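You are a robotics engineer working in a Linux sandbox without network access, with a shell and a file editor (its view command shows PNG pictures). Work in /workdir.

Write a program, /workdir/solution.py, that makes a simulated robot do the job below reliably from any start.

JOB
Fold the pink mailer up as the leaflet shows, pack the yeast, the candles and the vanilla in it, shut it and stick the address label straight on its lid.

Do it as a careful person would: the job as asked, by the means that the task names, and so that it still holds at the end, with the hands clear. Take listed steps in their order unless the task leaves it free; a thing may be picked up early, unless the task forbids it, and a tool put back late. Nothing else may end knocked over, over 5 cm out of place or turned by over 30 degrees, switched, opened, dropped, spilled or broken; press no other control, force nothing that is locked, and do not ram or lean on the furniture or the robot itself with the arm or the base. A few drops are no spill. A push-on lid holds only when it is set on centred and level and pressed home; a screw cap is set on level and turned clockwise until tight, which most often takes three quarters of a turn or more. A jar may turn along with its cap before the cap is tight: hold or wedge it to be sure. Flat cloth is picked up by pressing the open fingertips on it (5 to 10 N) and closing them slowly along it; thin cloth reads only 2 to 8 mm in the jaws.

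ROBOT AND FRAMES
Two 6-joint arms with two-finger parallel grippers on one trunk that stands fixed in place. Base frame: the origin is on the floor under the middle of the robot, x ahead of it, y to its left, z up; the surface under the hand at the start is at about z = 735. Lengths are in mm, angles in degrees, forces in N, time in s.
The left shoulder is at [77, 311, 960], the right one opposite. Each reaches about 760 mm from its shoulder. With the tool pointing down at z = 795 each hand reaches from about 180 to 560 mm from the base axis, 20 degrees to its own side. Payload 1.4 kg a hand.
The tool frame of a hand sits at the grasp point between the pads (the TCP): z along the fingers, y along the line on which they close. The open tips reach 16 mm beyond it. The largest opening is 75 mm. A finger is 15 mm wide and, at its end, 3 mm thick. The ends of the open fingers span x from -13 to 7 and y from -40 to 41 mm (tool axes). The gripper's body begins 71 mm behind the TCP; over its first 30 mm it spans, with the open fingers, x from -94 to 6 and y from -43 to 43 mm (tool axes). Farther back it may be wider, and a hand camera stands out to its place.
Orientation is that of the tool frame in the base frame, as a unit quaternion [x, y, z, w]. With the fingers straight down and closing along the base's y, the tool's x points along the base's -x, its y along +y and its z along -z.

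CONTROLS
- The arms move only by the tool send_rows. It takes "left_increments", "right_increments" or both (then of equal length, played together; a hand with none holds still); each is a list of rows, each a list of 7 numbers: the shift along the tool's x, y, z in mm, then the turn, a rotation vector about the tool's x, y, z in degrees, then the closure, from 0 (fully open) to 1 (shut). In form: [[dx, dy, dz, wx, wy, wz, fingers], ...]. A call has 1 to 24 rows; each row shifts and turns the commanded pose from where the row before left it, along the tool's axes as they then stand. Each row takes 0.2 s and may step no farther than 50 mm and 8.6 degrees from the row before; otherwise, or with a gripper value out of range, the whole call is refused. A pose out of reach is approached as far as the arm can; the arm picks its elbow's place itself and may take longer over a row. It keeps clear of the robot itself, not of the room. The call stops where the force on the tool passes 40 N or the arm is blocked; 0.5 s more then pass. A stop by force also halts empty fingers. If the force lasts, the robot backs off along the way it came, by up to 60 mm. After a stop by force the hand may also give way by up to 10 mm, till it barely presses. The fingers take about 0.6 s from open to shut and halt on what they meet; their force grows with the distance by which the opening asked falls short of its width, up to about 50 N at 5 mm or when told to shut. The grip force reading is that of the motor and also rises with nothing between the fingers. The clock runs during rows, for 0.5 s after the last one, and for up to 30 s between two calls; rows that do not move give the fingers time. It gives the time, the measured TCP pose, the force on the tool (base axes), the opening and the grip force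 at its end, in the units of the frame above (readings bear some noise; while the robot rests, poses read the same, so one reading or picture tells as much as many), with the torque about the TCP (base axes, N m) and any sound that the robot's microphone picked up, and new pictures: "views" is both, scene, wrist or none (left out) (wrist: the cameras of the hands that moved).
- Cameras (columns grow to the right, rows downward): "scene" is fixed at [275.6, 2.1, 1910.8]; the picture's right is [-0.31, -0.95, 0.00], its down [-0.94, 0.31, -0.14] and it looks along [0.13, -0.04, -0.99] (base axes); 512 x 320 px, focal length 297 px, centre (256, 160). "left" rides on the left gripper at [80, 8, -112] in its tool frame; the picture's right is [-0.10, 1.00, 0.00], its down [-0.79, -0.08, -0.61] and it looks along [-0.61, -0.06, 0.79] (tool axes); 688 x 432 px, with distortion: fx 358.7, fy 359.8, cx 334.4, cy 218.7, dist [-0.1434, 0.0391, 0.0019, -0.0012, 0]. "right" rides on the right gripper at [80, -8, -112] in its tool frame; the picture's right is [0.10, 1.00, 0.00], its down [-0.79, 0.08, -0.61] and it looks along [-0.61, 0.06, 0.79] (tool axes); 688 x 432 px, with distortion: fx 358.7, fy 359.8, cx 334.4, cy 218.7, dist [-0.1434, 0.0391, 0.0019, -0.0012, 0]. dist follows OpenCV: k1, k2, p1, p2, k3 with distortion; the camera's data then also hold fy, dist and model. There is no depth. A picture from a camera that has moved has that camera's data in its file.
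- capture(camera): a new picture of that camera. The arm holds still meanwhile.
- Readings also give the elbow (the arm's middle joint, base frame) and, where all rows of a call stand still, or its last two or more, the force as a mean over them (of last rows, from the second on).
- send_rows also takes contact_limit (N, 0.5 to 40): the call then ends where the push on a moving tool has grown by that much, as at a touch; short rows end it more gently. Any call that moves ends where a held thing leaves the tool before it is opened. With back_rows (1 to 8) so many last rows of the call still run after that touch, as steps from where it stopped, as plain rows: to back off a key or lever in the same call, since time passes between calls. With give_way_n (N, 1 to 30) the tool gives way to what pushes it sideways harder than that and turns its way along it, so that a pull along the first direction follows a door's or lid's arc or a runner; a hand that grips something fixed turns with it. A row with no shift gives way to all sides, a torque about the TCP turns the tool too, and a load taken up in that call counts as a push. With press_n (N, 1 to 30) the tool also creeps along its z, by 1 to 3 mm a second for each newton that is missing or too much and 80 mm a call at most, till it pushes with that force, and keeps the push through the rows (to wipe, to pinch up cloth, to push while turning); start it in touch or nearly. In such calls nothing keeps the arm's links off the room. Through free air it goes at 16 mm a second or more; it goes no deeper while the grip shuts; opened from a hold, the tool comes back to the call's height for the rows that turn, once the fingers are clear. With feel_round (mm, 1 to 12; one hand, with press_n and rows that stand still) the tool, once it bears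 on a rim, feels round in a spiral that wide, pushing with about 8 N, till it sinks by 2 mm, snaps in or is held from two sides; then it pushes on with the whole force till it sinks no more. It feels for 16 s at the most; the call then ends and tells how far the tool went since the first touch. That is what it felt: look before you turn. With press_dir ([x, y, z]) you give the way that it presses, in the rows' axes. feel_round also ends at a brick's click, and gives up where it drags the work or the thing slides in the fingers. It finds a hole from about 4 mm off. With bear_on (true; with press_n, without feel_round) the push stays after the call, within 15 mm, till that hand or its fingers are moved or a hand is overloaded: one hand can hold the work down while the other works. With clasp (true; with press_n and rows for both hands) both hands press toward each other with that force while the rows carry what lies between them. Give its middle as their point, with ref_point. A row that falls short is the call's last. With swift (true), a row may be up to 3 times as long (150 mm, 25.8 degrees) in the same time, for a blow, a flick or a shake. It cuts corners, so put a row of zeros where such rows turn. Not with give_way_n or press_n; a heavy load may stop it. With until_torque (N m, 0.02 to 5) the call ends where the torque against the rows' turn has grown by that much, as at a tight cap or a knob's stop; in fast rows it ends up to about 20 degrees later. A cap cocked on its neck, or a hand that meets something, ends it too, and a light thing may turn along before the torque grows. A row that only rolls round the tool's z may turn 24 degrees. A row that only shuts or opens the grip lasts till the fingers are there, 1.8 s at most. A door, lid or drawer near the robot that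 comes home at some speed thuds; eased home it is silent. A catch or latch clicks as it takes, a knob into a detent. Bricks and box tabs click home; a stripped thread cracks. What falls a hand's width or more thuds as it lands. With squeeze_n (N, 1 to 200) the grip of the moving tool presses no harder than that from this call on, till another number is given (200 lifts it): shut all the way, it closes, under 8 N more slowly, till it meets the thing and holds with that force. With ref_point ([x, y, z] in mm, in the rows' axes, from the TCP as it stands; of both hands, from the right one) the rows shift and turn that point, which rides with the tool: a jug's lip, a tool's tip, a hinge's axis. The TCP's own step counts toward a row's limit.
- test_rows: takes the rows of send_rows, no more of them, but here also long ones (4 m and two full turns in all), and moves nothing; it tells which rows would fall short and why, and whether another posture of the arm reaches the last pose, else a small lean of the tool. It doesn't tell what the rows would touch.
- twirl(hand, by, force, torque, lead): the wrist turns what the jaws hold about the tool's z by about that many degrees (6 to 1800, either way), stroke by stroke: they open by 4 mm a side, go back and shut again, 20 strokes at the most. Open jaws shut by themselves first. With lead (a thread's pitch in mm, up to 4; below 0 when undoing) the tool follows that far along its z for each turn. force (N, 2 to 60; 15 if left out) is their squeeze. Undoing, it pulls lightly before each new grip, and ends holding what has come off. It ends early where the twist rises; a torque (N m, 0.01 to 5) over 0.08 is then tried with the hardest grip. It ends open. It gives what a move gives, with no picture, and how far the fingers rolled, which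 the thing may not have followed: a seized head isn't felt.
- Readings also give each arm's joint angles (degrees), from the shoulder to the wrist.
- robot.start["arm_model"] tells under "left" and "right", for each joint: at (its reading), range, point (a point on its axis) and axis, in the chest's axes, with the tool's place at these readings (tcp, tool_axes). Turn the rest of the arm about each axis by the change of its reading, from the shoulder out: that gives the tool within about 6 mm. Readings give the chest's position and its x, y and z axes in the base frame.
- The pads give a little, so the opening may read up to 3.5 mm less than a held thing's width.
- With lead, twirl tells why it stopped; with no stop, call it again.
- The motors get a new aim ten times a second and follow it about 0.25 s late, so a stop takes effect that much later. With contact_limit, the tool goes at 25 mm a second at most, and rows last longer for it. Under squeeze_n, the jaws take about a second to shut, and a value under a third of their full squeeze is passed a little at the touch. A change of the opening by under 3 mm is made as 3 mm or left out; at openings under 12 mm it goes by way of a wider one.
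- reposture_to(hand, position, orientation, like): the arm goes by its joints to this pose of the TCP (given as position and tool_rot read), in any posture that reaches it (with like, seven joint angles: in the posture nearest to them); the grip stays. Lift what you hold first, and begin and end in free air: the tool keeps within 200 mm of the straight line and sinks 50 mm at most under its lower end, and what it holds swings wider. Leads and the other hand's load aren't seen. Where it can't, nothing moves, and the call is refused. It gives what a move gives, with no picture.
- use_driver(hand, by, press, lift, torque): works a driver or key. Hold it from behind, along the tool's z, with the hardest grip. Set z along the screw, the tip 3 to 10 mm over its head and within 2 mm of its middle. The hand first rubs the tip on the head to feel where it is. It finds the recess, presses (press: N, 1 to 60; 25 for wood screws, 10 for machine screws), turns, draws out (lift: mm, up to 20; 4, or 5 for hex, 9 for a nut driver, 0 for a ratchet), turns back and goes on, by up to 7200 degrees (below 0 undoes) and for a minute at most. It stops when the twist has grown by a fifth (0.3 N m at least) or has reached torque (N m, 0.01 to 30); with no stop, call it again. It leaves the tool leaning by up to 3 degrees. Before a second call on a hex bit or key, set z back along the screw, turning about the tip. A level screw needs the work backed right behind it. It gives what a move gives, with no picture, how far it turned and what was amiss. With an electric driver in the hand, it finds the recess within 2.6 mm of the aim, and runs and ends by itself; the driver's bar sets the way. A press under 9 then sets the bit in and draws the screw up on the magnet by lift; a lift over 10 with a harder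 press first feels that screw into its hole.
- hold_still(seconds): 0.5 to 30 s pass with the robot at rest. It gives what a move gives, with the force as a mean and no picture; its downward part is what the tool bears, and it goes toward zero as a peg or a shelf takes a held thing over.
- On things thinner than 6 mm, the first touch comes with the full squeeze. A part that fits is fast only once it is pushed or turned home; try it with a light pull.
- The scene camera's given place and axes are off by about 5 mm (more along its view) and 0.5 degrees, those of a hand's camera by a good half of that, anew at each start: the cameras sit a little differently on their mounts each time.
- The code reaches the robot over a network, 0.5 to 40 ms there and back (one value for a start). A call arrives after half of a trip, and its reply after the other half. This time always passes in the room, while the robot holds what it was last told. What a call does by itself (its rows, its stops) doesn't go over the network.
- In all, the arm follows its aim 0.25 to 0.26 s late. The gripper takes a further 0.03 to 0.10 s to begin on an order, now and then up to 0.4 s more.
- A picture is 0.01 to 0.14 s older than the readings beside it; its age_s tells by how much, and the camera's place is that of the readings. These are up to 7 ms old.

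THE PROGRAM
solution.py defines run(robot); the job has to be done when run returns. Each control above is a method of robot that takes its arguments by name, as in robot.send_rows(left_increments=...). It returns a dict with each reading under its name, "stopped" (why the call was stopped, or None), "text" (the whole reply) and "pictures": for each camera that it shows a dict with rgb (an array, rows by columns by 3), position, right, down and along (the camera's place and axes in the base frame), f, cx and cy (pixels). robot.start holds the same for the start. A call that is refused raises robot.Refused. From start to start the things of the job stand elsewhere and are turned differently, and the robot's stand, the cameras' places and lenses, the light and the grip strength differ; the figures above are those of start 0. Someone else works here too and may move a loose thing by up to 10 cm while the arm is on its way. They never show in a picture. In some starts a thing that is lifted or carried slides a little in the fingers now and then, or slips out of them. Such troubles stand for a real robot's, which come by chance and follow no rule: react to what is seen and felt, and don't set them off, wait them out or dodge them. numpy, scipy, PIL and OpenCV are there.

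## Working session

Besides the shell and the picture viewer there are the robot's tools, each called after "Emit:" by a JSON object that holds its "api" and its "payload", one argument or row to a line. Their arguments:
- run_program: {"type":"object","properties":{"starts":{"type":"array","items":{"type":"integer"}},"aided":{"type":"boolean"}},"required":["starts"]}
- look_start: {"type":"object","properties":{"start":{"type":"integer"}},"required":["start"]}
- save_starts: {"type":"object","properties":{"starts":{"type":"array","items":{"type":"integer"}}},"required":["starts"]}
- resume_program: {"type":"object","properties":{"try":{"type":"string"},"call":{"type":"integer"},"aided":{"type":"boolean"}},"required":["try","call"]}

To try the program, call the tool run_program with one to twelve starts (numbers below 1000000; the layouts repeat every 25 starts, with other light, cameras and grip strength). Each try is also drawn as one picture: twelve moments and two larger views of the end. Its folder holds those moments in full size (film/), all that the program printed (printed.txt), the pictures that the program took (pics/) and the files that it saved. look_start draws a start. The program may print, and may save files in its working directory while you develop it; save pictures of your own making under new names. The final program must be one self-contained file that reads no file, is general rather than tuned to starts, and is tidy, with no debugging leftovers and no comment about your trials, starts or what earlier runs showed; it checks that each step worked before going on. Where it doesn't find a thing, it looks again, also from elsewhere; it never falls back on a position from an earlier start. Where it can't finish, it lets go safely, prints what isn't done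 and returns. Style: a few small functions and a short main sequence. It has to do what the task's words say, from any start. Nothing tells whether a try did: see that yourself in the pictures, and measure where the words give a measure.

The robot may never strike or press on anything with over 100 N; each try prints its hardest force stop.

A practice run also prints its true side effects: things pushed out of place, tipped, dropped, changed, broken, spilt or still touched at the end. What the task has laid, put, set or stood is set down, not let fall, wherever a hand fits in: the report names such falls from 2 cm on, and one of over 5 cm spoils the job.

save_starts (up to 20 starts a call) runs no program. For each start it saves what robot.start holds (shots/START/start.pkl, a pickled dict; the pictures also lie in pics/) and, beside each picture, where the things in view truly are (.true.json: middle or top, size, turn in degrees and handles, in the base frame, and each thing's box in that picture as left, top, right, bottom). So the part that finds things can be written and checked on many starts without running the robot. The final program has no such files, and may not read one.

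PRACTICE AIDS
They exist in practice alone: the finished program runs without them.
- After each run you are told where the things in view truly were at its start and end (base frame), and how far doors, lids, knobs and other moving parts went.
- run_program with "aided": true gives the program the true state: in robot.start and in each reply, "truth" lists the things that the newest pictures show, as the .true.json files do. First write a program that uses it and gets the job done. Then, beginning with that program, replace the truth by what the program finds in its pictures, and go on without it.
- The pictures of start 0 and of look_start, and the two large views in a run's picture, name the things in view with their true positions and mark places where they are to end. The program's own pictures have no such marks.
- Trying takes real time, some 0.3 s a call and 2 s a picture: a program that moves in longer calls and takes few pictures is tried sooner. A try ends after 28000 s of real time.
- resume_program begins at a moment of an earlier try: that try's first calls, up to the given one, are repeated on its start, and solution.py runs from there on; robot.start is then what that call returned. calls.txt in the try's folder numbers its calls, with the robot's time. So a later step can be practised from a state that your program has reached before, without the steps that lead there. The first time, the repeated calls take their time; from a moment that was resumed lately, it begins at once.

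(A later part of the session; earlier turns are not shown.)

```bash
cd /workdir && cat src/b_blank.py src/d_fold.py src/d2_set.py
```

```text
def mirrored(points):
    return points + [(x, -y) for x, y in points[::-1]]


def panel_table():
    """For each panel of the flat blank: its parent, a point of its crease, the way out from there and its outline."""
    panels = {
        "base": (None, (0, 0), (1, 0), mirrored([(-61.5, 98), (61.5, 98)])),
        "front": ("base", (-61.5, 0), (-1, 0), mirrored([(-130.5, 95), (-61.5, 95)])),
        "back": ("base", (61.5, 0), (1, 0), mirrored([(61.5, 95), (130.5, 95)])),
        "lid": ("back", (130.5, 0), (1, 0), mirrored([(130.5, 87.5), (248, 87.5)])),
        "flap": ("lid", (248, 0), (1, 0), mirrored([(248, 82.3), (290, 82.3), (304, 76.5), (310.5, 62)])),
    }
    ear = [(65, 95), (65, 152.5), (112, 152.5), (126, 127), (128, 95)]
    wing = [(130.5, 87.5), (138, 108.5), (147, 120), (156, 129), (183, 146.5), (221, 146.5), (241.5, 87.5)]
    for side in (1, -1):
        for name, parent, outline in (
            ("front ear", "front", [(-x, y) for x, y in ear[::-1]]),
            ("back ear", "back", ear),
            ("wing", "lid", wing),
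            ("outer", "base", [(-63, 98), (-63, 167), (63, 167), (63, 98)]),
            ("top", ("outer", side), [(-58.5, 167), (-58.5, 174), (58.5, 174), (58.5, 167)]),
            ("inner", ("top", side), [(-58.5, 174), (-55.5, 241), (55.5, 241), (58.5, 174)]),
        ):
            panels[name, side] = parent, (0, side * outline[0][1]), (0, side), [(x, side * y) for x, y in outline][::side]
    return panels


PANELS = panel_table()
FOLDS = list(PANELS)[1:]


def lift(folds, name):
    """The turn and shift that take a panel from where it lay flat to where these fold angles put it."""
    parent, hinge, out, _ = PANELS[name]
    if parent is None:
        return np.eye(3), np.zeros(3)
    R, t = lift(folds, parent)
    hinge, fold = vec(*hinge, CARD / 2), turn((out[1], -out[0], 0), folds.get(name, 0))
    return R @ fold, R @ (hinge - fold @ hinge) + t


@lru_cache(1)
def shadow(angles):
    """Points on the table under the edges of the panels, when the folds have these angles."""
    points = []
    for name, (*_, outline) in PANELS.items():
        R, t = lift(dict(zip(FOLDS, angles)), name)
        points += [np.linspace(a, b, 8) @ R.T[:2] + t for a, b in zip(outline, outline[1:] + outline[:1])]
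    return np.vstack(points) * (X + Y)


def hold(bot, arm, box, spot, R, force=20, height=130):
    """Press something to the table with closed fingers."""
    arm.use()
    side, at = box.toward(arm), vec(*spot)
    bot.travel(arm, side(at + height * Z, R), grip=1)
    bot.go(arm, side(at + 15 * Z, R))
    bot.go(arm, side(at, R), side(at, R, -force * Z), step=5)


def clamp(bot, arm, box, spot, R):
    """Hold the box down by one of its walls."""
    side, at = box.toward(arm), vec(*spot)
    arm.use()
    bot.travel(arm, side(at + 80 * Z, R), grip=0.4)
    bot.land(arm, side(at, R), 35 * Z)
    bot.jaws(arm, 0, rows=5, squeeze_n=40)
    if arm.width < 1:
        raise Failed("the wall was missed")
    bot.go(arm, side(at, R, -16 * Z), step=5)
    show(bot, arm, side, 'clamped')


def crease(bot, arm, box, hinge, out, length, R, angle, attempt):
    """Break a flat panel's crease: one finger presses by the hinge, the other grips the free edge, and the hand rolls.

    Each attempt takes a slightly different place and dip of the hand. Gives whether the panel stayed in the fingers.
    """
    side, out = box.toward(arm), vec(*out, 0)
    axis, press = np.cross(out, Z), -23 * Z
    inner = -arm.side * np.sign(R[:, 1] @ out) * Y
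    opening = min(75, length + 6)
    shift, dip = ((0, 2.5), (2, 1.5), (-3, 2.2), (2, 3.7), (-1, 0.7), (5, 2.5))[attempt]
    pivot, level = vec(*hinge, CARD) + out * (length - opening + shift), turn(axis, -dip) @ R
    arm.use(inner * (opening / 2 + 3))
    bot.travel(arm, side(pivot + 100 * Z, level), grip=1 - opening / 75)
    bot.land(arm, side(pivot + 8 * Z, level))
    bot.go(arm, side(pivot, level), side(pivot, level, press), step=4)
    bot.jaws(arm, length - 9, rows=5, squeeze_n=10)
    show(bot, arm, side, 'pinched')
    arm.use(inner * (arm.width / 2 + 4.5))
    pivot[:2] = side.local(arm.aim.p)[:2]
    bot.go(arm, side(pivot, turn(axis, 2) @ R, press), step=0.6)
    show(bot, arm, side, 'begun')
    bot.go(arm, side(pivot, turn(axis, angle) @ R, press), step=4, squeeze_n=20)
    bot.wait(2)
    show(bot, arm, side, 'rolled')
    held = arm.width > length - 8
    rolled = turn(axis, 0.7 * (angle - 14)) @ R
    bot.go(arm, side(pivot, rolled, press), side(pivot + 3 * Z, rolled), step=5)
    bot.go(arm, side(pivot + 3 * Z - 25 * rolled[:, 2], rolled), step=8, grip=1 - min(75, length + 5) / 75, squeeze_n=200)
    bot.go(arm, side(pivot + vec(10, 70, 110), R))
    arm.use()
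    arm.busy = False
    return held


# How a fingertip pushes each panel round. A row gives, for one angle of the fold: the tip's place on the flat
# blank and its distance behind the panel, the hand's bearing and leans, the push, and the jaws' opening.
STROKES = {
    "back": [(10, 262, 70, 26, 180, -33, 46, 0.3, 0), (45, 258, 60, 24, 180, -30, 48, 1.2, 0),
             (70, 272, 60, 16, 180, -20, 48, 1.3, 0), (90, 270, 60, 7, 180, -12, 50, 1.3, 0), (140, 270, 60, 4, 180, 0, 50, 1.4, 0)],
    "front": [(12, -130, 60, 10, 90, -20, 25, 0, 0), (22, -127, 60, 13, 90, -20, 25, 0.5, 0), (45, -124, 60, 9.5, 90, -20, 25, 3.5, 0),
              (62, -121, 60, 7, 90, -21, 25, 4, 0), (76, -114, 60, 5, 90, -21, 25, 4, 0), (90, -110, 60, 3.5, 90, -22, 25, 4.5, 0),
              (132, -110, 60, 3, 90, -14, 25, 5, 0), (150, -112, 60, 3, 90, -8, 22, 11, 0)],
    "back ear": [(-15, 90, 140, 8, 195, -10, 48, 0, 0), (20, 90, 139, 4, 200, -10, 48, 2, 0),
                 (90, 90, 137, 4, 220, -25, 42, 2, 0), (150, 90, 139, 2, 240, -38, 28, 2, 0), (160, 90, 140, 2, 244, -38, 25, 2, 0)],
    "side": [(14, 24, 237, 12, 180, -20, 25, 0, 0), (22, 24, 234, 16, 180, -22, 25, 0.3, 0), (52, 24, 226, 10, 180, -34, 22, 1.2, 0),
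             (82, 24, 224, 4, 180, -44, 15, 1.3, 0), (97, 24, 224, 4, 180, -44, 10, 1.3, 72), (128, 24, 224, 4, 180, -44, 14, 2, 72),
             (154, 24, 224, 3, 180, -44, 21, 3, 72), (167, 24, 224, 2, 180, -44, 23, 3, 62), (180, 25, 223, 1, 180, -44, 21, 3.5, 59),
             (213, 28, 222, 0, 180, -44, 10, 5, 50), (240, 30, 224, 0, 180, -42, 2, 4, 38), (255, 30, 224, 0, 180, -42, -2, 2, 27),
             (270, 30, 224, 0, 180, -42, -2, 0, 14)],
}
ROLLING = 185  # from this angle of the side stroke on, the second finger keeps the outer wall upright


def stroke_pose(side, name, folds, angle):
    """The hand's pose and opening at one angle of a stroke, and the directions in which the card then holds the hand."""
    keys = np.array(STROKES[name])
    u, v, behind, bearing, ahead, outward, push, opening = (np.interp(angle, keys[:, 0], k) for k in keys.T[1:])
    tool, pull, held = hand(bearing, ahead, outward), 0, [Y]
    if name == "back":
        R, t = lift({"back": angle, "lid": min(8, angle / 6)}, "flap")
    elif name == "front":
        R, t = lift({name: angle}, name)
    elif name == "back ear":
        R, t = lift({**folds, (name, 1): angle}, (name, 1))
        held = []
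    elif folds["inner"] > 70 and angle < ROLLING:  # rolled in before: the second finger first puts the outer wall back up
        R, t = lift({("outer", 1): min(90, angle - ROLLING + 100)}, ("outer", 1))
        tool = turn(X, np.interp(angle, (125, ROLLING), (-42, -22))) @ hand(180, -44, 0)
        return side(R @ vec(u, 154, 0) + t - 37 * tool[:, 1], tool, np.interp(angle, (135, 175), (0, 4)) * R[:, 2]), 74, [side.axes @ X]
    else:
        top = np.interp(angle, (22, 52, 213, 270), (0, 9, 13, 70))
        outer = np.clip(angle - top - max(26, min(70, folds["inner"] + 5)), 0, 90)
        R, t = lift({("outer", 1): outer, ("top", 1): top, ("inner", 1): angle - outer - top}, ("inner", 1))
        tool, held = turn(X, -outward) @ hand(bearing, ahead, 0), [X, Y] if angle >= ROLLING else [X]
        pull = np.interp(angle, (110, 140, 170, 182, 213, 240, 262), (0, 2, 2, 3.5, 6, 5, 1)) * (Y + 0.5 * (angle >= ROLLING) * Z)
    tip = R @ vec(u, v, -behind) + t + tool[:, 1] * np.sign(tool[1, 1]) * opening / 2
    tip[2] = max(tip[2], 11)
    return side(tip, tool, push * R[:, 2] - pull), opening, [side.axes @ d for d in held]


def stroke(bot, arm, box, name, folds, start, top, away):
    """Come in from `away` and push a panel round from start to top degrees."""
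    side = box.toward(arm)
    arm.use()
    (p, R, _), opening, _ = stroke_pose(side, name, folds, start)
    near = p + side.axes @ away
    bot.travel(arm, Pose(vec(*near[:2], max(near[2] + 30, TABLE + 130)), R), grip=1 - opening / 75)
    bot.go(arm, Pose(near + 30 * Z, R), Pose(near + 12 * Z, R))
    arm.sync()
    bot.go(arm, Pose(near, R), Pose(p, R), step=9)
    arm.sync()
    unloaded = arm.bias.copy()
    for angle in [*np.linspace(start, top, round((top - start) / 13) + 1)[1:], top, top]:
        pose, opening, held = stroke_pose(side, name, folds, angle)
        if len(held) > 1 and unloaded is not None:
            arm.bias, unloaded = unloaded, None
        for _ in range(4):
            bot.go(arm, pose, step=12, grip=1 - opening / 75, squeeze_n=10)
            push = without(pose.f, held)
            lag = (pose.p - arm.pose.p) @ push / max(0.1, norm(push))
            show(bot, arm, side, '%s %d' % (name, angle), pose)
            arm.sync(*held)
            if lag < 4.5:
                break
        else:
            raise Failed(f"the {name} panel did not give way")


def relax(bot, arm, box, name, folds, top, away):
    """Let a panel spring back gently and leave it."""
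    side = box.toward(arm)
    angles = np.linspace(top, 0.7 * (top - 20) - 15, 7)[1:]
    poses = [stroke_pose(side, name, folds, angle)[0] for angle in angles]
    arm.bias *= 0
    bot.go(arm, *[Pose(p, R, f * share) for (p, R, f), share in zip(poses, (0.8, 0.6, 0.4, 0.2, 0, 0))], step=12)
    bot.go(arm, Pose(poses[-1].p + side.axes @ away, poses[-1].R))
    show(bot, arm, side, name + ' left')
    rise(bot, arm)


def turn_ear(bot, arm, box, start, splayed):
    """Take a front ear that stands at start degrees by its top edge, and turn it in well past square. One that is splayed back is swept up first."""
    side = box.toward(arm)

    def at(angle, above=0):
        R, t = lift({"front": 87, ("front ear", 1): angle}, ("front ear", 1))
        tool = lift({"front": 87, ("front ear", 1): max(angle, 30)}, ("front ear", 1))[0] @ turn(Z, 10) @ frame(X, -Y)
        return side(R @ vec(-114, 126, CARD / 2) + t + above * Z, tool)

    gripped = max(start, 30)
    arm.use()
    p, R, _ = at(start)
    p = p + splayed * side.axes @ vec(-12, -23, 0)
    bot.travel(arm, Pose(p + 90 * Z, R), grip=0 if splayed else 0.2)
    bot.land(arm, Pose(p, R), 35 * Z)
    if splayed:
        bot.go(arm, at(gripped), step=6, grip=0.4)
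    bot.go(arm, *[at(gripped)] * 3, step=6, grip=1, squeeze_n=20)
    show(bot, arm, side, 'gripped')
    bot.go(arm, *map(at, np.linspace(gripped, 156, 13)[1:]))
    bot.wait(4)
    show(bot, arm, side, 'turned')
    bot.go(arm, *map(at, (135, 115, 95)))
    bot.jaws(arm, 22, squeeze_n=200)
    bot.go(arm, at(95, 40), at(95, 100))
    show(bot, arm, side, 'ear left')
    rise(bot, arm)


def anchor(bot, arm, box, back):
    """Pull the back wall upright by one of its ears, and hold the mailer down by it."""
    side = box.toward(arm)

    def at(wall, ear, above=0, press=0):
        R, t = lift({"back": wall, ("back ear", 1): ear}, ("back ear", 1))
        tool = hand(180, 48 - wall, 0)
        return side(R @ vec(98, 136, CARD / 2) + t - above * tool[:, 2], tool, -press * Z)

    arm.use()
    bot.travel(arm, at(back, 78, 110), grip=0.35)
    bot.land(arm, at(back, 78), 35 * Z)
    bot.jaws(arm, 0, squeeze_n=40)
    show(bot, arm, side, 'gripped')
    if arm.width < 1:
        raise Failed("the back ear was missed")
    bot.go(arm, at(85, 88, press=4), at(85.5, 88, press=11), step=4)
    show(bot, arm, side, 'anchored')


def seat(bot, arm, box):
    """Push the rolled-in wall flat with one finger, without pinching it, and press on its top with the palm till the tabs click."""
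    side, clicks = box.toward(arm), bot.clicks

    def at(height, out=0, press=0):
        return side((-42, 95.3, height), hand(180, -45, 0), (0, out, -press))

    arm.use((47, 0, -47))
    arm.bias *= 0
    for out in (7, 7, 8, 6, 9, 7, 8):
        with tolerating():
            bot.jaws(arm, 18, squeeze_n=200)
            bot.go(arm, at(30, 3), step=5)
            tab(bot, arm, 'leant')
            bot.jaws(arm, 10.8)
            if not 9.6 < arm.width < 12:
                continue
            bot.go(arm, at(17, out - 1, 4), at(17, out, 12), at(17, out, 29), step=3)
            bot.wait(2)
            tab(bot, arm, 'pressed')
            bot.go(arm, at(17, 1, 29), step=3)
            bot.wait(1.5)
            bot.go(arm, at(17, 0, 12), step=3)
        tab(bot, arm, 'eased')
        if bot.clicks >= clicks + 2:
            return
    raise Failed("the side wall's tabs did not click")


def fold_side(bot, arm, box, outer, inner):
    """Raise a side wall whose two panels are bent by these angles, roll it in over the ears and lock it."""
    if outer < 8 and inner < 35:
        start, away = 14, 18 * Y
    else:
        start, away = outer - 13 + (inner if inner <= 70 else ROLLING - 100), vec(0, 14, 4)
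    stroke(bot, arm, box, "side", {"inner": inner}, start, 240, away)
    bot.go(arm, *[stroke_pose(box.toward(arm), "side", {"inner": inner}, 262)[0]] * 5, step=4, grip=1, squeeze_n=25)
    bot.jaws(arm, 0, squeeze_n=45)
    bot.wait(2)
    tab(bot, arm, 'pinched')
    if not 7 < arm.width < 12:
        raise Failed("the side wall did not roll in over the ears")
    seat(bot, arm, box)


class Table:
    """What lies on the table, and the place at which the mailer is folded."""

    def __init__(self):
        self.box = Mailer()
        self.cartons = {"yeast": Block("yellow", 75, 50, 0, 20), "candles": Block("blue", 85, 42, 0, 18), "vanilla": Block("green", 66, 46, 0, 18)}
        self.label, self.feeder = Block("white", 85, 60, 75, 75), Block(None, 118, 120, 0, 75)
        self.edge, self.station = 0.0, np.zeros(3)

    def gap(self, thing, state):
        """How near a thing in this state would come to the others."""
        others = [other.footprint(other.state) for other in (self.box, self.feeder, *self.cartons.values()) if other is not thing]
        return cdist(thing.footprint(state), np.vstack(others)).min()


def front_edge(view):
    """The x at which the bright table top begins."""
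    light, bare = (view.from_above(image, vec(100, -550, TABLE), 4, 240)[0][:, :80] for image in (view.light, view.free * (view.tints["pink"] < 0)))
    return 108 + 4 * ((light[:, 4:] - light[:, :-4]) * bare[:, 4:] * bare[:, :-4]).sum(0).argmax()


def spot(view, thing, near, reach, headings, spread=(10, 10, 5)):
    """Whether a small thing shows within reach of near; if so its state is set."""
    before = thing.state
    if view and search(view, thing, near, reach, headings) + refine(thing, [view], spread, (5, 5, 3, 3)) > 1.05:
        return True
    thing.state = before
    return False


def find(bot, table, thing):
    """Look for a carton or the label: with the scene camera, then with that of the hand on its side."""
    arm, y, headings = (bot.right, -450, range(-70, 71, 10)) if thing is table.label else (bot.left, 220, range(-90, 90, 10))
    withdraw(bot, arm)
    if spot(see(bot), thing, vec(table.edge + 290, y), 280, headings):
        return
    for y in (400, 200, 560, 0):
        target = vec(table.edge + 250, arm.side * y, TABLE)
        if spot(see_from(bot, arm, target, hand(180, -15, 0), (400, 360)), thing, target[:2], 230, headings):
            return
    raise Failed(f"nothing {thing.colour} is to be seen")


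def survey(bot, table):
    """Find everything, and choose a place for the folding that is clear of the feeder."""
    for arm in bot.arms:
        withdraw(bot, arm)
    view = see(bot)
    table.edge = front_edge(view)
    search(view, table.box, vec(420, -50), 330, range(-180, 180, 6))
    look(bot, table.box)
    calibrate(bot, table.box)
    for thing in (*table.cartons.values(), table.label):
        find(bot, table, thing)
    table.feeder.state = np.r_[table.label.place.world(40 * X)[:2], table.label.state[2]]
    x = np.clip(bot.origin[0] + 372, table.edge + 72, table.edge + 160)
    table.station = vec(x, np.clip(table.feeder.footprint(table.feeder.state)[:, 1].max() + 350, *(bot.origin[1] + vec(-42, 25))), 0)


def route(bot, table):
    """States through which the blank gets to its station, keeping clear of other things, the table's back and the trunk."""
    box, start, shares = table.box, table.box.state[:3], np.linspace(0, 1, 13)[:, None]
    short = wrap(table.station[2] - start[2])

    def gaps(state):
        xs = box.footprint(state)[:, 0]
        return table.gap(box, state), table.edge + 495 - xs.max(), xs.min() - 130, xs.mean() - table.edge, state[0] - bot.origin[0] - 315

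    def cost(path):
        return (np.maximum(wanted - [*map(gaps, path)], 0) ** 2).sum() + 3 * abs(np.diff(path, axis=0)).sum()

    wanted = np.minimum(30, gaps(table.station))
    return min((start + shares * np.r_[table.station[:2] - start[:2], swing] + np.sin(np.pi * shares) * bend
                for swing in (short, short - math.copysign(360, short)) for bend in corners((0, -50, 50), (0, -50, 50), (0,))), key=cost)


def slide(bot, arms, path):
    """Move hands that press on a thing so that it goes along path, then ease their sideways push."""
    spots = {arm: Place(*path[0]).local(arm.pose.p) for arm in arms}
    ways = {arm: np.zeros(3) for arm in arms}
    for i in range(1, len(path) + 7):
        targets, state = {}, path[min(i, len(path) - 1)]
        for arm in arms:
            p, R, f = arm.aim
            to = np.r_[Place(*state).world(spots[arm])[:2], p[2]]
            if i < len(path):
                ways[arm] = (to - p) / max(8, norm(to - p))
            targets[arm] = Pose(to, R, f[2] * (Z - 0.4 * ways[arm]))
        if i >= len(path) and all(norm(targets[arm].p - arm.pose.p) < 3 for arm in arms):
            break
        rows = max(len(between(arm.aim, targets[arm], 12, 6)) for arm in arms)
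        bot.play({arm: between(arm.aim, targets[arm], 12, 6, rows) for arm in arms})
        for arm in arms:
            arm.sync()
        show(bot, arms[-1], Place(0, 0, 0), 'slide', targets[arms[-1]])
    for arm in arms:
        arm.bias *= 0
    bot.play({arm: [Pose(*arm.aim[:2], arm.push * Z)] * 2 for arm in arms})


def drag(bot, table, thing, spots, path, force):
    """Press on these spots of a thing, each with its own hand, and slide it along path as far as that goes."""

    def works(arm, pose):
        camera = table.feeder.place.local(pose.p + pose.R @ CAMERA)
        return arm.reaches(pose) + 5 * (camera[2] > 105 or abs(camera[:2]).max() > 100)

    with tolerating():
        for arm, spot in spots.items():
            arm.use()
            side, points = Place(0, 0, 0, arm.side), [Place(*state).world(spot + up * Z) for state in path for up in (0, 55)]
            postures = [hand(*posture) for posture in ((90, 0, 35), (90, 0, 12), (120, 0, 15), (150, -10, 15), (150, -35, 25), (110, -30, 40))]
            R = max(postures, key=lambda R: sum(works(arm, Pose(p, side(Z, R).R)) for p in points))
            hold(bot, arm, side, side.local(points[0]), R, force, height=55)
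        slide(bot, list(spots), path)
        thing.state[:3] = path[-1]
    for arm in spots:
        rise(bot, arm, 90)
        withdraw(bot, arm)


def at_station(table, slack=1):
    off = table.box.state[:3] - table.station
    return (abs(vec(*off[:2], wrap(off[2]))) < slack * vec(7, 10, 2.5)).all()


def bring_to_station(bot, table, slack=1):
    """Drag the flat blank or the shut box with both hands till it lies at its station."""
    box = table.box
    for attempt in range(10):
        look(bot, box)
        if at_station(table, slack + attempt / 10):
            box.state[2] = wrap(box.state[2])
            return
        path = route(bot, table)
        path = path[abs(path[:, 2] - path[0, 2]) < 52]
        span = norm(path[-1, :2] - path[0, :2]) + 2 * abs(path[-1, 2] - path[0, 2])
        path = path[np.unique(np.linspace(0, len(path) - 1, int(span / 30) + 2).round().astype(int))]
        size = vec(40, 70, 70) if box["lid"] > 80 else vec(108, 135, CARD)
        across = turn(Z, -(path[0, 2] + path[-1, 2]) / 2) @ Y
        drag(bot, table, box, {arm: (arm.side * across + Z) * size for arm in bot.arms}, path, 8)
    raise Failed("the mailer could not be brought to its working place")
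```

```bash
cd /workdir && for s in 41 46; do echo "=== $s"; sed -n '/== bend the flap/,$p' runs/090_start$s/log.txt | cut -c1-260 | head -40; done
```

```text
=== 41
== bend the flap  resume call 740  t=1145
  #744 clamped r tip -60,45,47 err 2,-0,1 F -2,0,16 w 2.7 M427,10 y-3 t0
  #748 gripped l tip 61,59,225 err 0,1,-0 F 1,1,1 w 2.3 M427,10 y-3 t0
  #749 flap 30 l tip 67,60,223 err -0,-0,-0 F 1,1,2 w 2.7 M427,10 y-3 t0 flap=22 lid=-2
  #750 flap 60 l tip 84,60,211 err -0,-0,-0 F -0,1,2 w 2.7 M427,10 y-3 t0 B=85 flap=56 lid=-12
  #751 flap 90 l tip 95,59,194 err 0,0,1 F -2,2,3 w 2.3 M427,10 y-3 t0 B=85 flap=86 lid=-22
  #752 flap 110 l tip 104,59,179 err -0,-1,0 F -2,1,3 w 2.3 M427,10 y-3 t0 B=85 flap=107 lid=-30
  #753 flap 122 l tip 107,58,172 err -0,0,-0 F -2,2,3 w 2.3 M427,10 y-3 t0 B=85 flap=117 lid=-32
  #757 flap left l tip 50,115,196 err 1,2,-1 F 2,-0,-1 w 30.4 M427,10 y-3 t0 flap=67 lid=-13
#770 look25 [426.5   9.1  -2.9] off [-0.3 -0.7  0.1] F=90 B=89 lid=-13 flap=67 eLF=90 eLB=90 Lo=90 Lt=91 Li=89 eRF=90 eRB=90 Ro=90 Rt=92 Ri=87(+3) 
== fold the left wing  resume call 771  t=1195
  #776 clamped r tip -60,47,46 err 2,2,0 F -3,-0,18 w 2.7 M427,9 y-3 t0 lid=-13
  #779 wing -22 l tip 118,128,120 err -1,6,-2 F 3,2,-0 w 61.9 M427,9 y-3 t0 lid=-13
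  #780 wing 0 l tip 100,126,124 err -3,-1,-1 F 6,3,-1 w 61.9 M427,9 y-3 t0 lid=-10 wL=12
  #781 wing 25 l tip 80,121,124 err -6,-3,-2 F 5,2,-2 w 61.9 M427,9 y-3 t1 wL=25
  #782 wing 50 l tip 71,113,126 err 1,-1,-1 F 5,3,-3 w 61.9 M427,9 y-3 t1 wL=44
  #783 wing 75 l tip 59,93,134 err -1,-5,6 F 3,2,-1 w 61.9 M427,9 y-3 t0 lid=-9 wL=80
  #784 wing 95 l tip 61,82,132 err 4,-1,5 F -1,3,0 w 61.9 M427,9 y-3 t0 flap=67 lid=-12 wL=96
  #785 wing 115 l tip 63,68,127 err 3,0,1 F -4,1,0 w 61.9 M427,9 y-3 t0 flap=67 lid=-13 wL=114
  #786 wing 135 l tip 72,57,126 err 6,2,1 F -4,1,0 w 61.9 M427,9 y-3 t0 flap=67 lid=-15 wL=131
  #788 pinched l tip 60,40,116 err -3,0,-2 F 1,0,1 w 23.6 M427,9 y-3 t0 flap=66 lid=-9 wL=158
  #790 wing left l tip 47,122,139 err -11,-39,-7 F -4,-16,-7 w 62.3 M437,43 y4 t9 flap=66 lid=-25 wL=89
  #792 TEXT stopped in row 3 (left hand): the held thing left the tool; the commanded pose is now the measured one
#807 look26 [426.5   9.1  -2.9] off [ 92.7 -95.7 108.1] F=90 B=91 lid=-9(-4) flap=58(+7) eLF=90 eLB=90 wL=78(+12) Lo=90 Lt=91 Li=89 eRF=90 eRB=90 wR=-32(+32) Ro=90 Rt=92 Ri=88 the mailer is not to be seen as it should be
FAILED fold the left wing #807 the mailer is not to be seen as it should be ['step', 'look', 'look', 'look'] M334,105 y-111 t90 flap=58 lid=-9 wL=78 wR=-32
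=== 46
== bend the flap  resume call 824  t=1275
  #829 clamped r tip -60,43,48 err 2,-2,2 F -1,2,19 w 2.6 M442,16 y-4 t0 Li=97 Lt=82
  #833 gripped l tip 62,59,225 err 0,-0,-1 F 2,1,0 w 2.4 M442,16 y-4 t0 flap=-2 lid=2
  #834 flap 30 l tip 68,61,223 err 0,-0,-0 F 2,0,2 w 2.4 M442,16 y-4 t0 Li=97 flap=21 lid=-2
  #835 flap 60 l tip 83,59,212 err -0,-0,-0 F -1,-1,1 w 2.4 M442,16 y-4 t0 B=85 Li=97 flap=55 lid=-12
  #836 flap 90 l tip 93,58,194 err 0,0,-0 F -3,2,3 w 2.4 M442,16 y-4 t0 B=85 Lt=82 flap=84 lid=-21
  #837 flap 110 l tip 104,58,178 err 0,-0,0 F -2,2,3 w 2.4 M442,16 y-4 t0 B=85 Lt=82 flap=106 lid=-29
  #838 flap 122 l tip 107,58,169 err -0,-0,-0 F -3,1,5 w 2.4 M442,16 y-4 t0 B=85 Lt=82 flap=117 lid=-32
  #842 flap left l tip 44,110,185 err -5,-2,-12 F 2,-1,-3 w 30.4 M442,16 y-4 t0 Lt=82 flap=66 lid=-11
#855 look29 [441.8  14.7  -4.4] off [-0.  -0.7  0.1] F=90 B=90 lid=-11 flap=66 eLF=90 eLB=90 Lo=90 Lt=82(+8) Li=97(-7) eRF=90 eRB=90 Ro=90 Rt=92 Ri=88 
== fold the left wing  resume call 856  t=1324
  #861 clamped r tip -59,46,47 err 2,1,1 F -1,4,19 w 2.6 M443,15 y-4 t0 Li=97 Lt=82 lid=-12
  #864 wing -22 l tip 120,132,114 err 1,10,-9 F 4,4,-1 w 62.0 M443,15 y-4 t0 Lt=82
  #865 wing 0 l tip 104,130,119 err 1,3,-6 F 4,3,-2 w 62.0 M444,15 y-4 t1 Lt=82 wL=12
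  #866 wing 25 l tip 76,115,129 err -10,-10,2 F 4,3,-3 w 61.8 M444,15 y-4 t2 Li=97 Lt=82 wL=48
  #867 wing 50 l tip 73,112,130 err 3,-2,2 F 2,2,-1 w 61.8 M444,15 y-4 t2 Li=97 Lt=82 wL=53
  #868 wing 75 l tip 60,95,133 err -0,-3,5 F 2,2,0 w 62.0 M444,15 y-4 t0 Li=97 Lt=82 lid=-10 wL=81
  #869 wing 95 l tip 61,80,132 err 4,-3,5 F -2,2,0 w 62.0 M444,15 y-4 t0 Lt=82 flap=66 lid=-12 wL=96
  #870 wing 115 l tip 61,68,127 err 2,0,1 F -4,2,1 w 62.0 M444,15 y-4 t0 Lt=82 flap=66 lid=-13 wL=109
  #871 wing 135 l tip 67,58,125 err 1,3,0 F -3,2,1 w 62.0 M444,15 y-4 t0 Lt=82 flap=66 lid=-14 wL=121
  #873 pinched l tip 64,41,113 err 1,1,-6 F 1,1,1 w 24.2 M444,15 y-4 t0 Lt=82 flap=66 lid=-6 wL=155
  #875 wing left l tip 45,120,135 err -13,-42,-11 F 0,-16,-3 w 66.4 M452,57 y4 t11 Li=97 Lt=82 lid=-26 wL=89
  #878 TEXT stopped in row 3 (left hand): the held thing left the tool; the commanded pose is now the measured one
#892 look30 [441.8  14.7  -4.4] off [  46.  -118.3   59.1] F=90 B=91 lid=-11 flap=28(+38) eLF=90 eLB=90 wL=78(+12) Lo=90 Lt=82(+8) Li=97(-7) eRF=90 eRB=90 Ro=90 Rt=91 Ri=89 the mailer is not to be seen as it should be
FAILED fold the left wing #892 the mailer is not to be seen as it should be ['step', 'look', 'look', 'look'] M396,133 y-63 t90 Li=97 Lt=82 flap=28 lid=-11 wL=78
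```

```bash
cd /workdir; cp -r src src_090; for s in 33 46 47 31; do echo "=== $s"; sed -n '/== lock the left/,/== pack/p' runs/090_start$s/log.txt | grep -E 'pinched|leant|pressed|eased|TEXT|click|==' | cut -c1-230 | head -24; done; grep -n "def tab" -A14 dev/*.py | head -40
```

```text
=== 33
== lock the left wall  resume call 563  t=876
  #591 pinched w 9.5 F [-3.3  4.2  4.3] at [ 5.9 98.5 29.6] 90.4 57.9 121.6 tab 91.9 4.2 clicks 0
  #593 leant w 19.3 F [ 1.1 -4.3 -1.7] at [-58.8  93.8  29.7] 90.4 49.3 124.0 tab 85.2 5.4 clicks 0
  #595 TEXT stopped in row 5 (left hand): the held thing left the tool; the commanded pose is now the measured one
  #597 pressed w 10.4 F [ 1.3 -9.4 29. ] at [-65.   91.   15.8] 89.8 73.6 106.6 tab 92.0 2.5 clicks 0
  #598 TEXT heard: click, click
  #600 eased w 10.4 F [-3.2 -0.9 14.4] at [-60.1  92.9  21.2] 89.8 82.2 98.2 tab 92.0 1.5 clicks 2
== lock the right wall  resume call 616  t=956
  #646 pinched w 8.8 F [-4.  -1.9  2.2] at [10.3 95.9 30.1] 90.4 57.3 122.2 tab 92.0 4.2 clicks 2
  #648 leant w 18.2 F [ 1.6  3.7 -1.9] at [-53.   96.7  30.2] 90.4 48.6 124.4 tab 84.9 5.5 clicks 2
  #649 TEXT stopped in row 3 (right hand): the held thing left the tool; the commanded pose is now the measured one
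  #651 TEXT stopped in row 5 (right hand): the held thing left the tool; the commanded pose is now the measured one
  #652 TEXT heard: click, click
  #653 pressed w 10.4 F [-2.5  5.  33.6] at [-52.4 100.1  20.3] 89.6 92.3 88.0 tab 91.9 0.3 clicks 4
  #656 eased w 10.6 F [-5.2  0.  16.8] at [-51.1  96.1  21.9] 90.2 92.3 88.0 tab 91.9 0.2 clicks 4
== pack the cartons  resume call 672  t=1042
=== 46
== lock the left wall  resume call 650  t=1016
  #681 pinched w 9.2 F [-4.2  4.7  2.8] at [13.4 98.5 31.1] 90.4 57.6 121.9 tab 92.0 4.2 clicks 0
  #683 leant w 18.5 F [ 1.8 -3.9 -1.9] at [-51.8  96.3  30.9] 90.4 49.8 123.4 tab 85.0 5.4 clicks 0
  #685 TEXT stopped in row 5 (left hand): the held thing left the tool; the commanded pose is now the measured one
  #687 pressed w 10.6 F [  3.8 -11.5  23.2] at [-55.9  92.   12.9] 89.9 71.8 108.2 tab 91.9 2.7 clicks 0
  #688 TEXT heard: click, click
  #690 eased w 10.6 F [-0.1 -0.9 14.2] at [-51.9  93.6  19. ] 89.7 86.3 94.0 tab 91.9 1.0 clicks 2
== lock the right wall  resume call 706  t=1100
  #736 pinched w 8.8 F [-1.8 -2.1  4.2] at [14.3 97.5 31.6] 90.4 57.5 122.0 tab 92.0 4.2 clicks 2
  #738 leant w 18.0 F [ 1.4  4.2 -1.2] at [-49.   97.4  30.7] 90.4 48.6 124.4 tab 84.9 5.5 clicks 2
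  #739 TEXT stopped in row 3 (right hand): the held thing left the tool; the commanded pose is now the measured one
  #741 TEXT stopped in row 4 (right hand): the held thing left the tool; the commanded pose is now the measured one
  #742 TEXT heard: click, click
  #743 pressed w 11.0 F [ 0.6  5.4 31.9] at [-48.4 103.   20.2] 89.6 93.3 87.1 tab 92.0 0.1 clicks 4
  #746 eased w 11.0 F [-1.3 -1.1 14.6] at [-47.7  96.8  21.7] 90.3 93.3 87.1 tab 92.0 0.1 clicks 4
== pack the cartons  resume call 762  t=1187
=== 47
== lock the left wall  resume call 602  t=935
  #632 pinched w 9.0 F [-2.1  3.1  1.1] at [18.1 96.6 31.6] 90.4 58.0 121.5 tab 91.9 4.2 clicks 0
  #634 leant w 18.3 F [ 1.3 -4.7 -2.2] at [-46.3  96.7  29.8] 90.4 54.0 122.3 tab 88.4 4.7 clicks 0
  #637 TEXT heard: click, click
  #637 pressed w 11.2 F [ 1.  -5.5 28.2] at [-49.   96.9  19. ] 89.7 83.2 97.2 tab 92.0 1.4 clicks 2
  #640 eased w 11.2 F [-1.4 -0.5 13.9] at [-46.2  93.1  21.6] 90.3 90.2 89.6 tab 91.3 0.4 clicks 2
== lock the right wall  resume call 656  t=1020
  #686 pinched w 8.7 F [-2.7 -1.8  1.9] at [12.2 98.6 31. ] 90.4 57.8 121.7 tab 91.9 4.2 clicks 2
  #688 leant w 18.0 F [ 0.6  2.7 -0.9] at [-46.3  96.6  32. ] 90.4 47.3 124.7 tab 83.8 5.8 clicks 2
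  #689 TEXT stopped in row 3 (right hand): the held thing left the tool; the commanded pose is now the measured one
  #690 TEXT stopped in row 2 (right hand): the held thing left the tool; the commanded pose is now the measured one
  #692 TEXT heard: click, click
  #693 pressed w 10.2 F [ 0.7  9.6 28.2] at [-53.1  92.5  15.7] 89.6 84.1 96.2 tab 91.9 1.3 clicks 4
  #696 eased w 10.2 F [-1.8  0.8 12.3] at [-47.   95.3  20.9] 89.6 90.9 89.1 tab 91.5 0.4 clicks 4
== pack the cartons  resume call 712  t=1105
=== 31
== lock the left wall  resume call 556  t=897
  #585 pinched w 9.4 F [-4.3  2.7  4. ] at [12.4 98.4 30.2] 90.4 57.8 121.7 tab 91.9 4.2 clicks 0
  #587 leant w 18.7 F [ 0.9 -5.  -1.9] at [-51.9  95.2  29.3] 90.4 49.7 123.8 tab 85.4 5.4 clicks 0
  #589 TEXT stopped in row 5 (left hand): the held thing left the tool; the commanded pose is now the measured one
  #591 pressed w 10.3 F [  0.4 -11.   27.7] at [-57.1  91.7  16. ] 89.7 78.1 102.1 tab 91.9 2.0 clicks 0
  #592 TEXT heard: click, click
  #594 eased w 10.5 F [ 0.1 -0.6 15.9] at [-52.9  92.1  20.3] 89.6 91.8 88.1 tab 91.4 0.3 clicks 2
== lock the right wall  resume call 610  t=981
  #640 pinched w 9.0 F [-3.4 -2.6  2.9] at [15.  97.8 29.8] 90.4 57.4 122.1 tab 92.0 4.2 clicks 2
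  #642 leant w 18.1 F [ 1.   2.7 -0.5] at [-49.7  97.6  29.3] 90.4 49.1 124.1 tab 85.1 5.5 clicks 2
  #643 TEXT stopped in row 3 (right hand): the held thing left the tool; the commanded pose is now the measured one
  #645 TEXT stopped in row 4 (right hand): the held thing left the tool; the commanded pose is now the measured one
  #646 TEXT heard: click, click
  #647 pressed w 10.5 F [-2.2  6.5 33.2] at [-48.7 102.4  19.3] 89.6 92.9 87.4 tab 91.9 0.2 clicks 4
  #650 eased w 10.7 F [-5.4  1.5 17. ] at [-46.5  98.3  21.9] 89.9 92.9 87.4 tab 91.9 0.2 clicks 4
== pack the cartons  resume call 666  t=1067
dev/devtools.py:51:def tab(b,arm,tag):
dev/devtools.py-52-    a,t,i=[ang(b,arm.name[0].upper()+k) for k in'oti']
dev/devtools.py-53-    if None in(a,t,i): return print(tag,'?',a,t,i)
dev/devtools.py-54-    r=np.radians(np.cumsum([a,t,i])); y=98.5+np.cos(r)@[69,7,68.5]; z=np.sin(r)@[69,7,68.5]
dev/devtools.py-55-    m=[t for t in b.last['truth'] if t['name']=='pink mailer'][0]
dev/devtools.py-56-    print('#%d'%b.calls,tag,'w',arm.width,'g',b.last.get(arm.name+'_grasp_force'),'F',arm.force,'at',mail(b).toward(arm).local(arm.pose.p),a,t,i,'tab %.2f %.2f'%(y,z),m['centre'],m['tilt'])
dev/devtools.py-57-def thing(b,n): return [t for t in b.last['truth'] if t['name']==n][0]
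dev/devtools.py-58-def inbox(b):
dev/devtools.py-59-    M=mail(b); print('box',M.origin,M.heading,*['%s %s y%.0f t%s'%(t['name'],M.local(vec(*t['centre'])),(t['yaw']-M.heading)%180,t['tilt']) for t in b.last['truth'] if t['name'] in('yeast','candles','vanilla')])
dev/devtools.py-60-def lab(b,arm,P,tag,cam=None):
dev/devtools.py-61-    t=[t for t in b.last['truth'] if t['name']=='address label']; t=t[0] if t else None
dev/devtools.py-62-    print('#%d'%b.calls,tag,'tip',P.local(arm.pose.p),'F',arm.force,'w',arm.width,*([P.local(vec(*t['centre'])),'yaw',(t['yaw']+90-P.heading+180)%360-180,'tilt',t['tilt'],t['size'],t['foot_top_z']] if t else []))
dev/devtools.py-63-def place(b,n):
dev/devtools.py-64-    t=thing(b,n); return Place(*t['centre'][:2],t['yaw']+90)
--
dev/dt.py:31:def tab(b,arm,tag):
dev/dt.py-32-    if not D['T']: return
dev/dt.py-33-    a,t,i=[ang((k,arm.side)) for k in('outer','top','inner')]
dev/dt.py-34-    r=np.radians(np.cumsum([a,t,i])); y=98.5+np.cos(r)@[69,7,68.5]; z=np.sin(r)@[69,7,68.5]
dev/dt.py-35-    print('  #%d'%D['calls'],tag,'w',arm.width,'F',arm.force,'at',Place(*truebox()).toward(arm).local(arm.pose.p),a,t,i,'tab %.1f %.1f'%(y,z),'clicks',b.clicks)
dev/dt.py-36-NAMES={'yellow':'yeast','blue':'candles','green':'vanilla','white':'address label','pale':'address label'}
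dev/dt.py-37-def cart(b,c,tag):
dev/dt.py-38-    t=D['T'].get(NAMES[c.colour])
dev/dt.py-39-    if not t: return
dev/dt.py-40-    w=toworld(*t['centre'][:2],t['yaw']+90); M=Place(*truebox())
dev/dt.py-41-    print('  #%d'%D['calls'],tag,t['name'],'est',c.state,'off',c.state[:2]-w[:2],'%.1f'%wrap(c.state[2]-w[2],180),'z',t['centre'][2],'tilt',t['tilt'],'w',b.left.width,'inbox',M.local(vec(*w[:2],0))[:2],'%.0f'%wrap(w[2]-M.heading,180))
dev/dt.py-42-def lab(b,arm,P,tag):
dev/dt.py-43-    t=D['T'].get('address label')
dev/dt.py-44-    if not t: return
dev/dt.py-45-    w=toworld(*t['centre'][:2],t['yaw']+90)
```

```bash
cd /workdir && cat src/c2_look.py
```

```text
SIGHT = unit((-0.37, 0, 0.93))  # a hand camera's line of sight just over the fingertips, in tool axes
FINGERTIPS = np.array([(4, 38.5, 0), (4, -38.5, 0)])  # the corners of the open tips that it sees, from TIP
POSTURES = [(180, -15, 0), (180, -29, 15), (180, -10, 45), (220, -25, 40), (255, 0, 40), (135, -20, 30),
            (90, 0, 35), (105, -10, 45), (90, -20, 20), (90, -40, 0), (90, 0, 5)]


def see(bot, arm=None):
    """A new view from the scene camera, or from this arm's."""
    name = arm.name if arm else "scene"
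    return View(bot.robot.capture(camera=name)["pictures"][name], bot.arms, arm)


def see_from(bot, arm, target, R, distances):
    """A view of target from the first of these distances at which the open hand can take the axes R."""
    arm.use()
    for distance in distances:
        pose = Pose(target - R @ (arm.mount[0] + distance * SIGHT), R)
        if pose.p[2] > target[2] + 60 and arm.reaches(pose):
            bot.travel(arm, pose, grip=0)
            bot.wait(0.5)
            return see(bot, arm)


def fingertip(view, point):
    """The pixel at which a dark fingertip ends, looked for near where this point should show."""
    u, v = np.int32(view.project(point[None])[0])
    window = cv2.resize(view.light[v - 22:v + 26, u - 24:u + 24], None, fx=4, fy=4, interpolation=cv2.INTER_CUBIC)
    dark, bright = np.percentile(window, 3), np.median(window[:40])
    parts = cv2.connectedComponents(np.uint8(window < (dark + bright) / 2))[1]
    if bright < dark + 120 or not parts[-1].any():
        return np.full(2, np.nan)
    rows, columns = np.nonzero(parts == np.bincount(parts[-1][parts[-1] > 0]).argmax())
    top = np.sort(rows)[min(12, len(rows) - 1)]
    return (vec(columns[rows < top + 12].mean(), top) + 0.5) / 4 - 0.5 + (u - 24, v - 22)


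def adjust(arm, views, box):
    """Fit the arm's calibration to its views of the mailer and of its own fingertips; gives how well they then agree."""

    def tips(view, cal):
        p, R, _ = arm.true_pose(view.q, cal, view.sag)
        return p + view.rest + FINGERTIPS @ R.T

    def scene(cal):
        for view in views:
            view.mount(cal)
        return [(view, box.outlines(view, box.state)) for view in views]

    def tips_off(cal):
        return np.nan_to_num(views[0].project(tips(views[0], cal)) - seen).ravel() / 0.7

    seen = np.ma.median(np.ma.masked_invalid([[fingertip(view, tip) for tip in tips(view, arm.cal)] for view in views]), 0).filled(np.nan)
    spread = np.repeat((3, 3, 15, 2.5, 0.3), 3)
    cal, share = fit(scene, "pink", np.zeros(15), spread, (60, 45, 30, 20, 12, 8, 8), 11, tips_off)
    if share > 0.6:
        arm.cal = cal
    return share


def calibrate(bot, box):
    """Learn where each hand truly is by looking at the flat blank with it from several sides."""
    for arm in bot.arms:
        for _ in range(3):
            before, side = box.state.copy(), Place(0, 0, 0, arm.side)
            target = np.maximum(box.place.world(50 * X), (430, -np.inf, 0))
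            views = [see_from(bot, arm, target, side(Z, hand(*posture)).R, (290, 260, 330)) for posture in POSTURES]
            views = [view for view in views if view]
            withdraw(bot, arm)
            look(bot, box)
            if len(views) > 2 and norm(box.state - before) < 2 and adjust(arm, views, box) > 0.6:
                break
        else:
            raise Failed(f"the {arm.name} hand's camera did not show the blank where expected")


def rise(bot, arm, height=170):
    """Take the load off a hand and lift it straight up."""
    p, R, _ = arm.aim
    arm.bias *= 0
    ups = [Pose(p + up * Z, R) for up in np.linspace(6, max(12, TABLE + height - p[2]), 4)]
    bot.go(arm, *ups[:1], *[pose for pose in ups if arm.solve(pose, arm.q_aim)[1] < 1][-1:])
    arm.busy = False


def let_go(bot, arm):
    """Unload a hand that is at work, open it, and draw it back along its fingers and then up."""
    for aside in (0, 12, 25):
        if arm.busy:
            arm.bias *= 0
            with tolerating():
                bot.go(arm, Pose(arm.pose.p + aside * vec(1, 0.5 * arm.side, 0), arm.aim.R))
            if arm.width > 1.5:
                bot.jaws(arm, min(75, arm.width + 25), squeeze_n=200)
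            p, R, _ = arm.aim
            ways = [Pose(p - back * R[:, 2], R) for back in (65, 40, 15)]
            with tolerating():
                bot.go(arm, next(filter(arm.reaches, ways), Pose(p + 5 * Z, R)), step=15)
                arm.use()
                rise(bot, arm)


def withdraw(bot, arm):
    """Take a raised hand out of the scene camera's sight of the table."""
    arm.use()
    bot.travel(arm, Pose(vec(200, arm.side * 490, TABLE + 240), DOWN), grip=0)


def lookout(bot, arm, box):
    """A view of the mailer from this hand's side."""
    side = box.place.toward(arm)
    return see_from(bot, arm, side.world((-10, 65, 25)), side(Z, hand(105, -10, 35)).R, (400, 370, 340, 310))


def locate(box, views, loose):
    """Fit the mailer to these views: first where it is expected, else wherever it has got to. Gives whether it was found."""
    expected, best = box.state.copy(), (0.5, None)
    for bent in (None, 1, 0.5, 0)[:4 if loose else 2]:
        box.state = expected.copy()
        if bent is not None:
            for name in loose[:1]:
                box[name] *= bent
            search(views[0], box, expected[:2], 130, expected[2] + np.arange(-48, 49, 4))
        for _ in range(2):
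            for name in loose:
                box.scan(views, name, expected[3 + FOLDS.index(name)])
            slack = [6 if name in loose else len(views) * (box[name] != 0) for name in FOLDS]
            share = refine(box, views, np.r_[10, 10, 5, slack * (box.state[3:] < 80)])  # upright panels hardly show in the outline
        if share > best[0] + 0.03:
            best = share, box.state
        if share > 0.75:
            break
    box.state = expected if best[1] is None else best[1]
    return best[1] is not None


def look(bot, box, loose=()):
    """Find the mailer anew: with the scene camera and, unless it is flat, from both lookouts. The loose folds may stand at any angle."""
    raised = bool(loose) or box["front"] > 45
    for with_hands in (raised, not raised):
        views = [lookout(bot, arm, box) if with_hands else withdraw(bot, arm) for arm in bot.arms]
        if locate(box, [see(bot), *filter(None, views)], loose):
            return
    raise Failed("the mailer is not to be seen as it should be")
```

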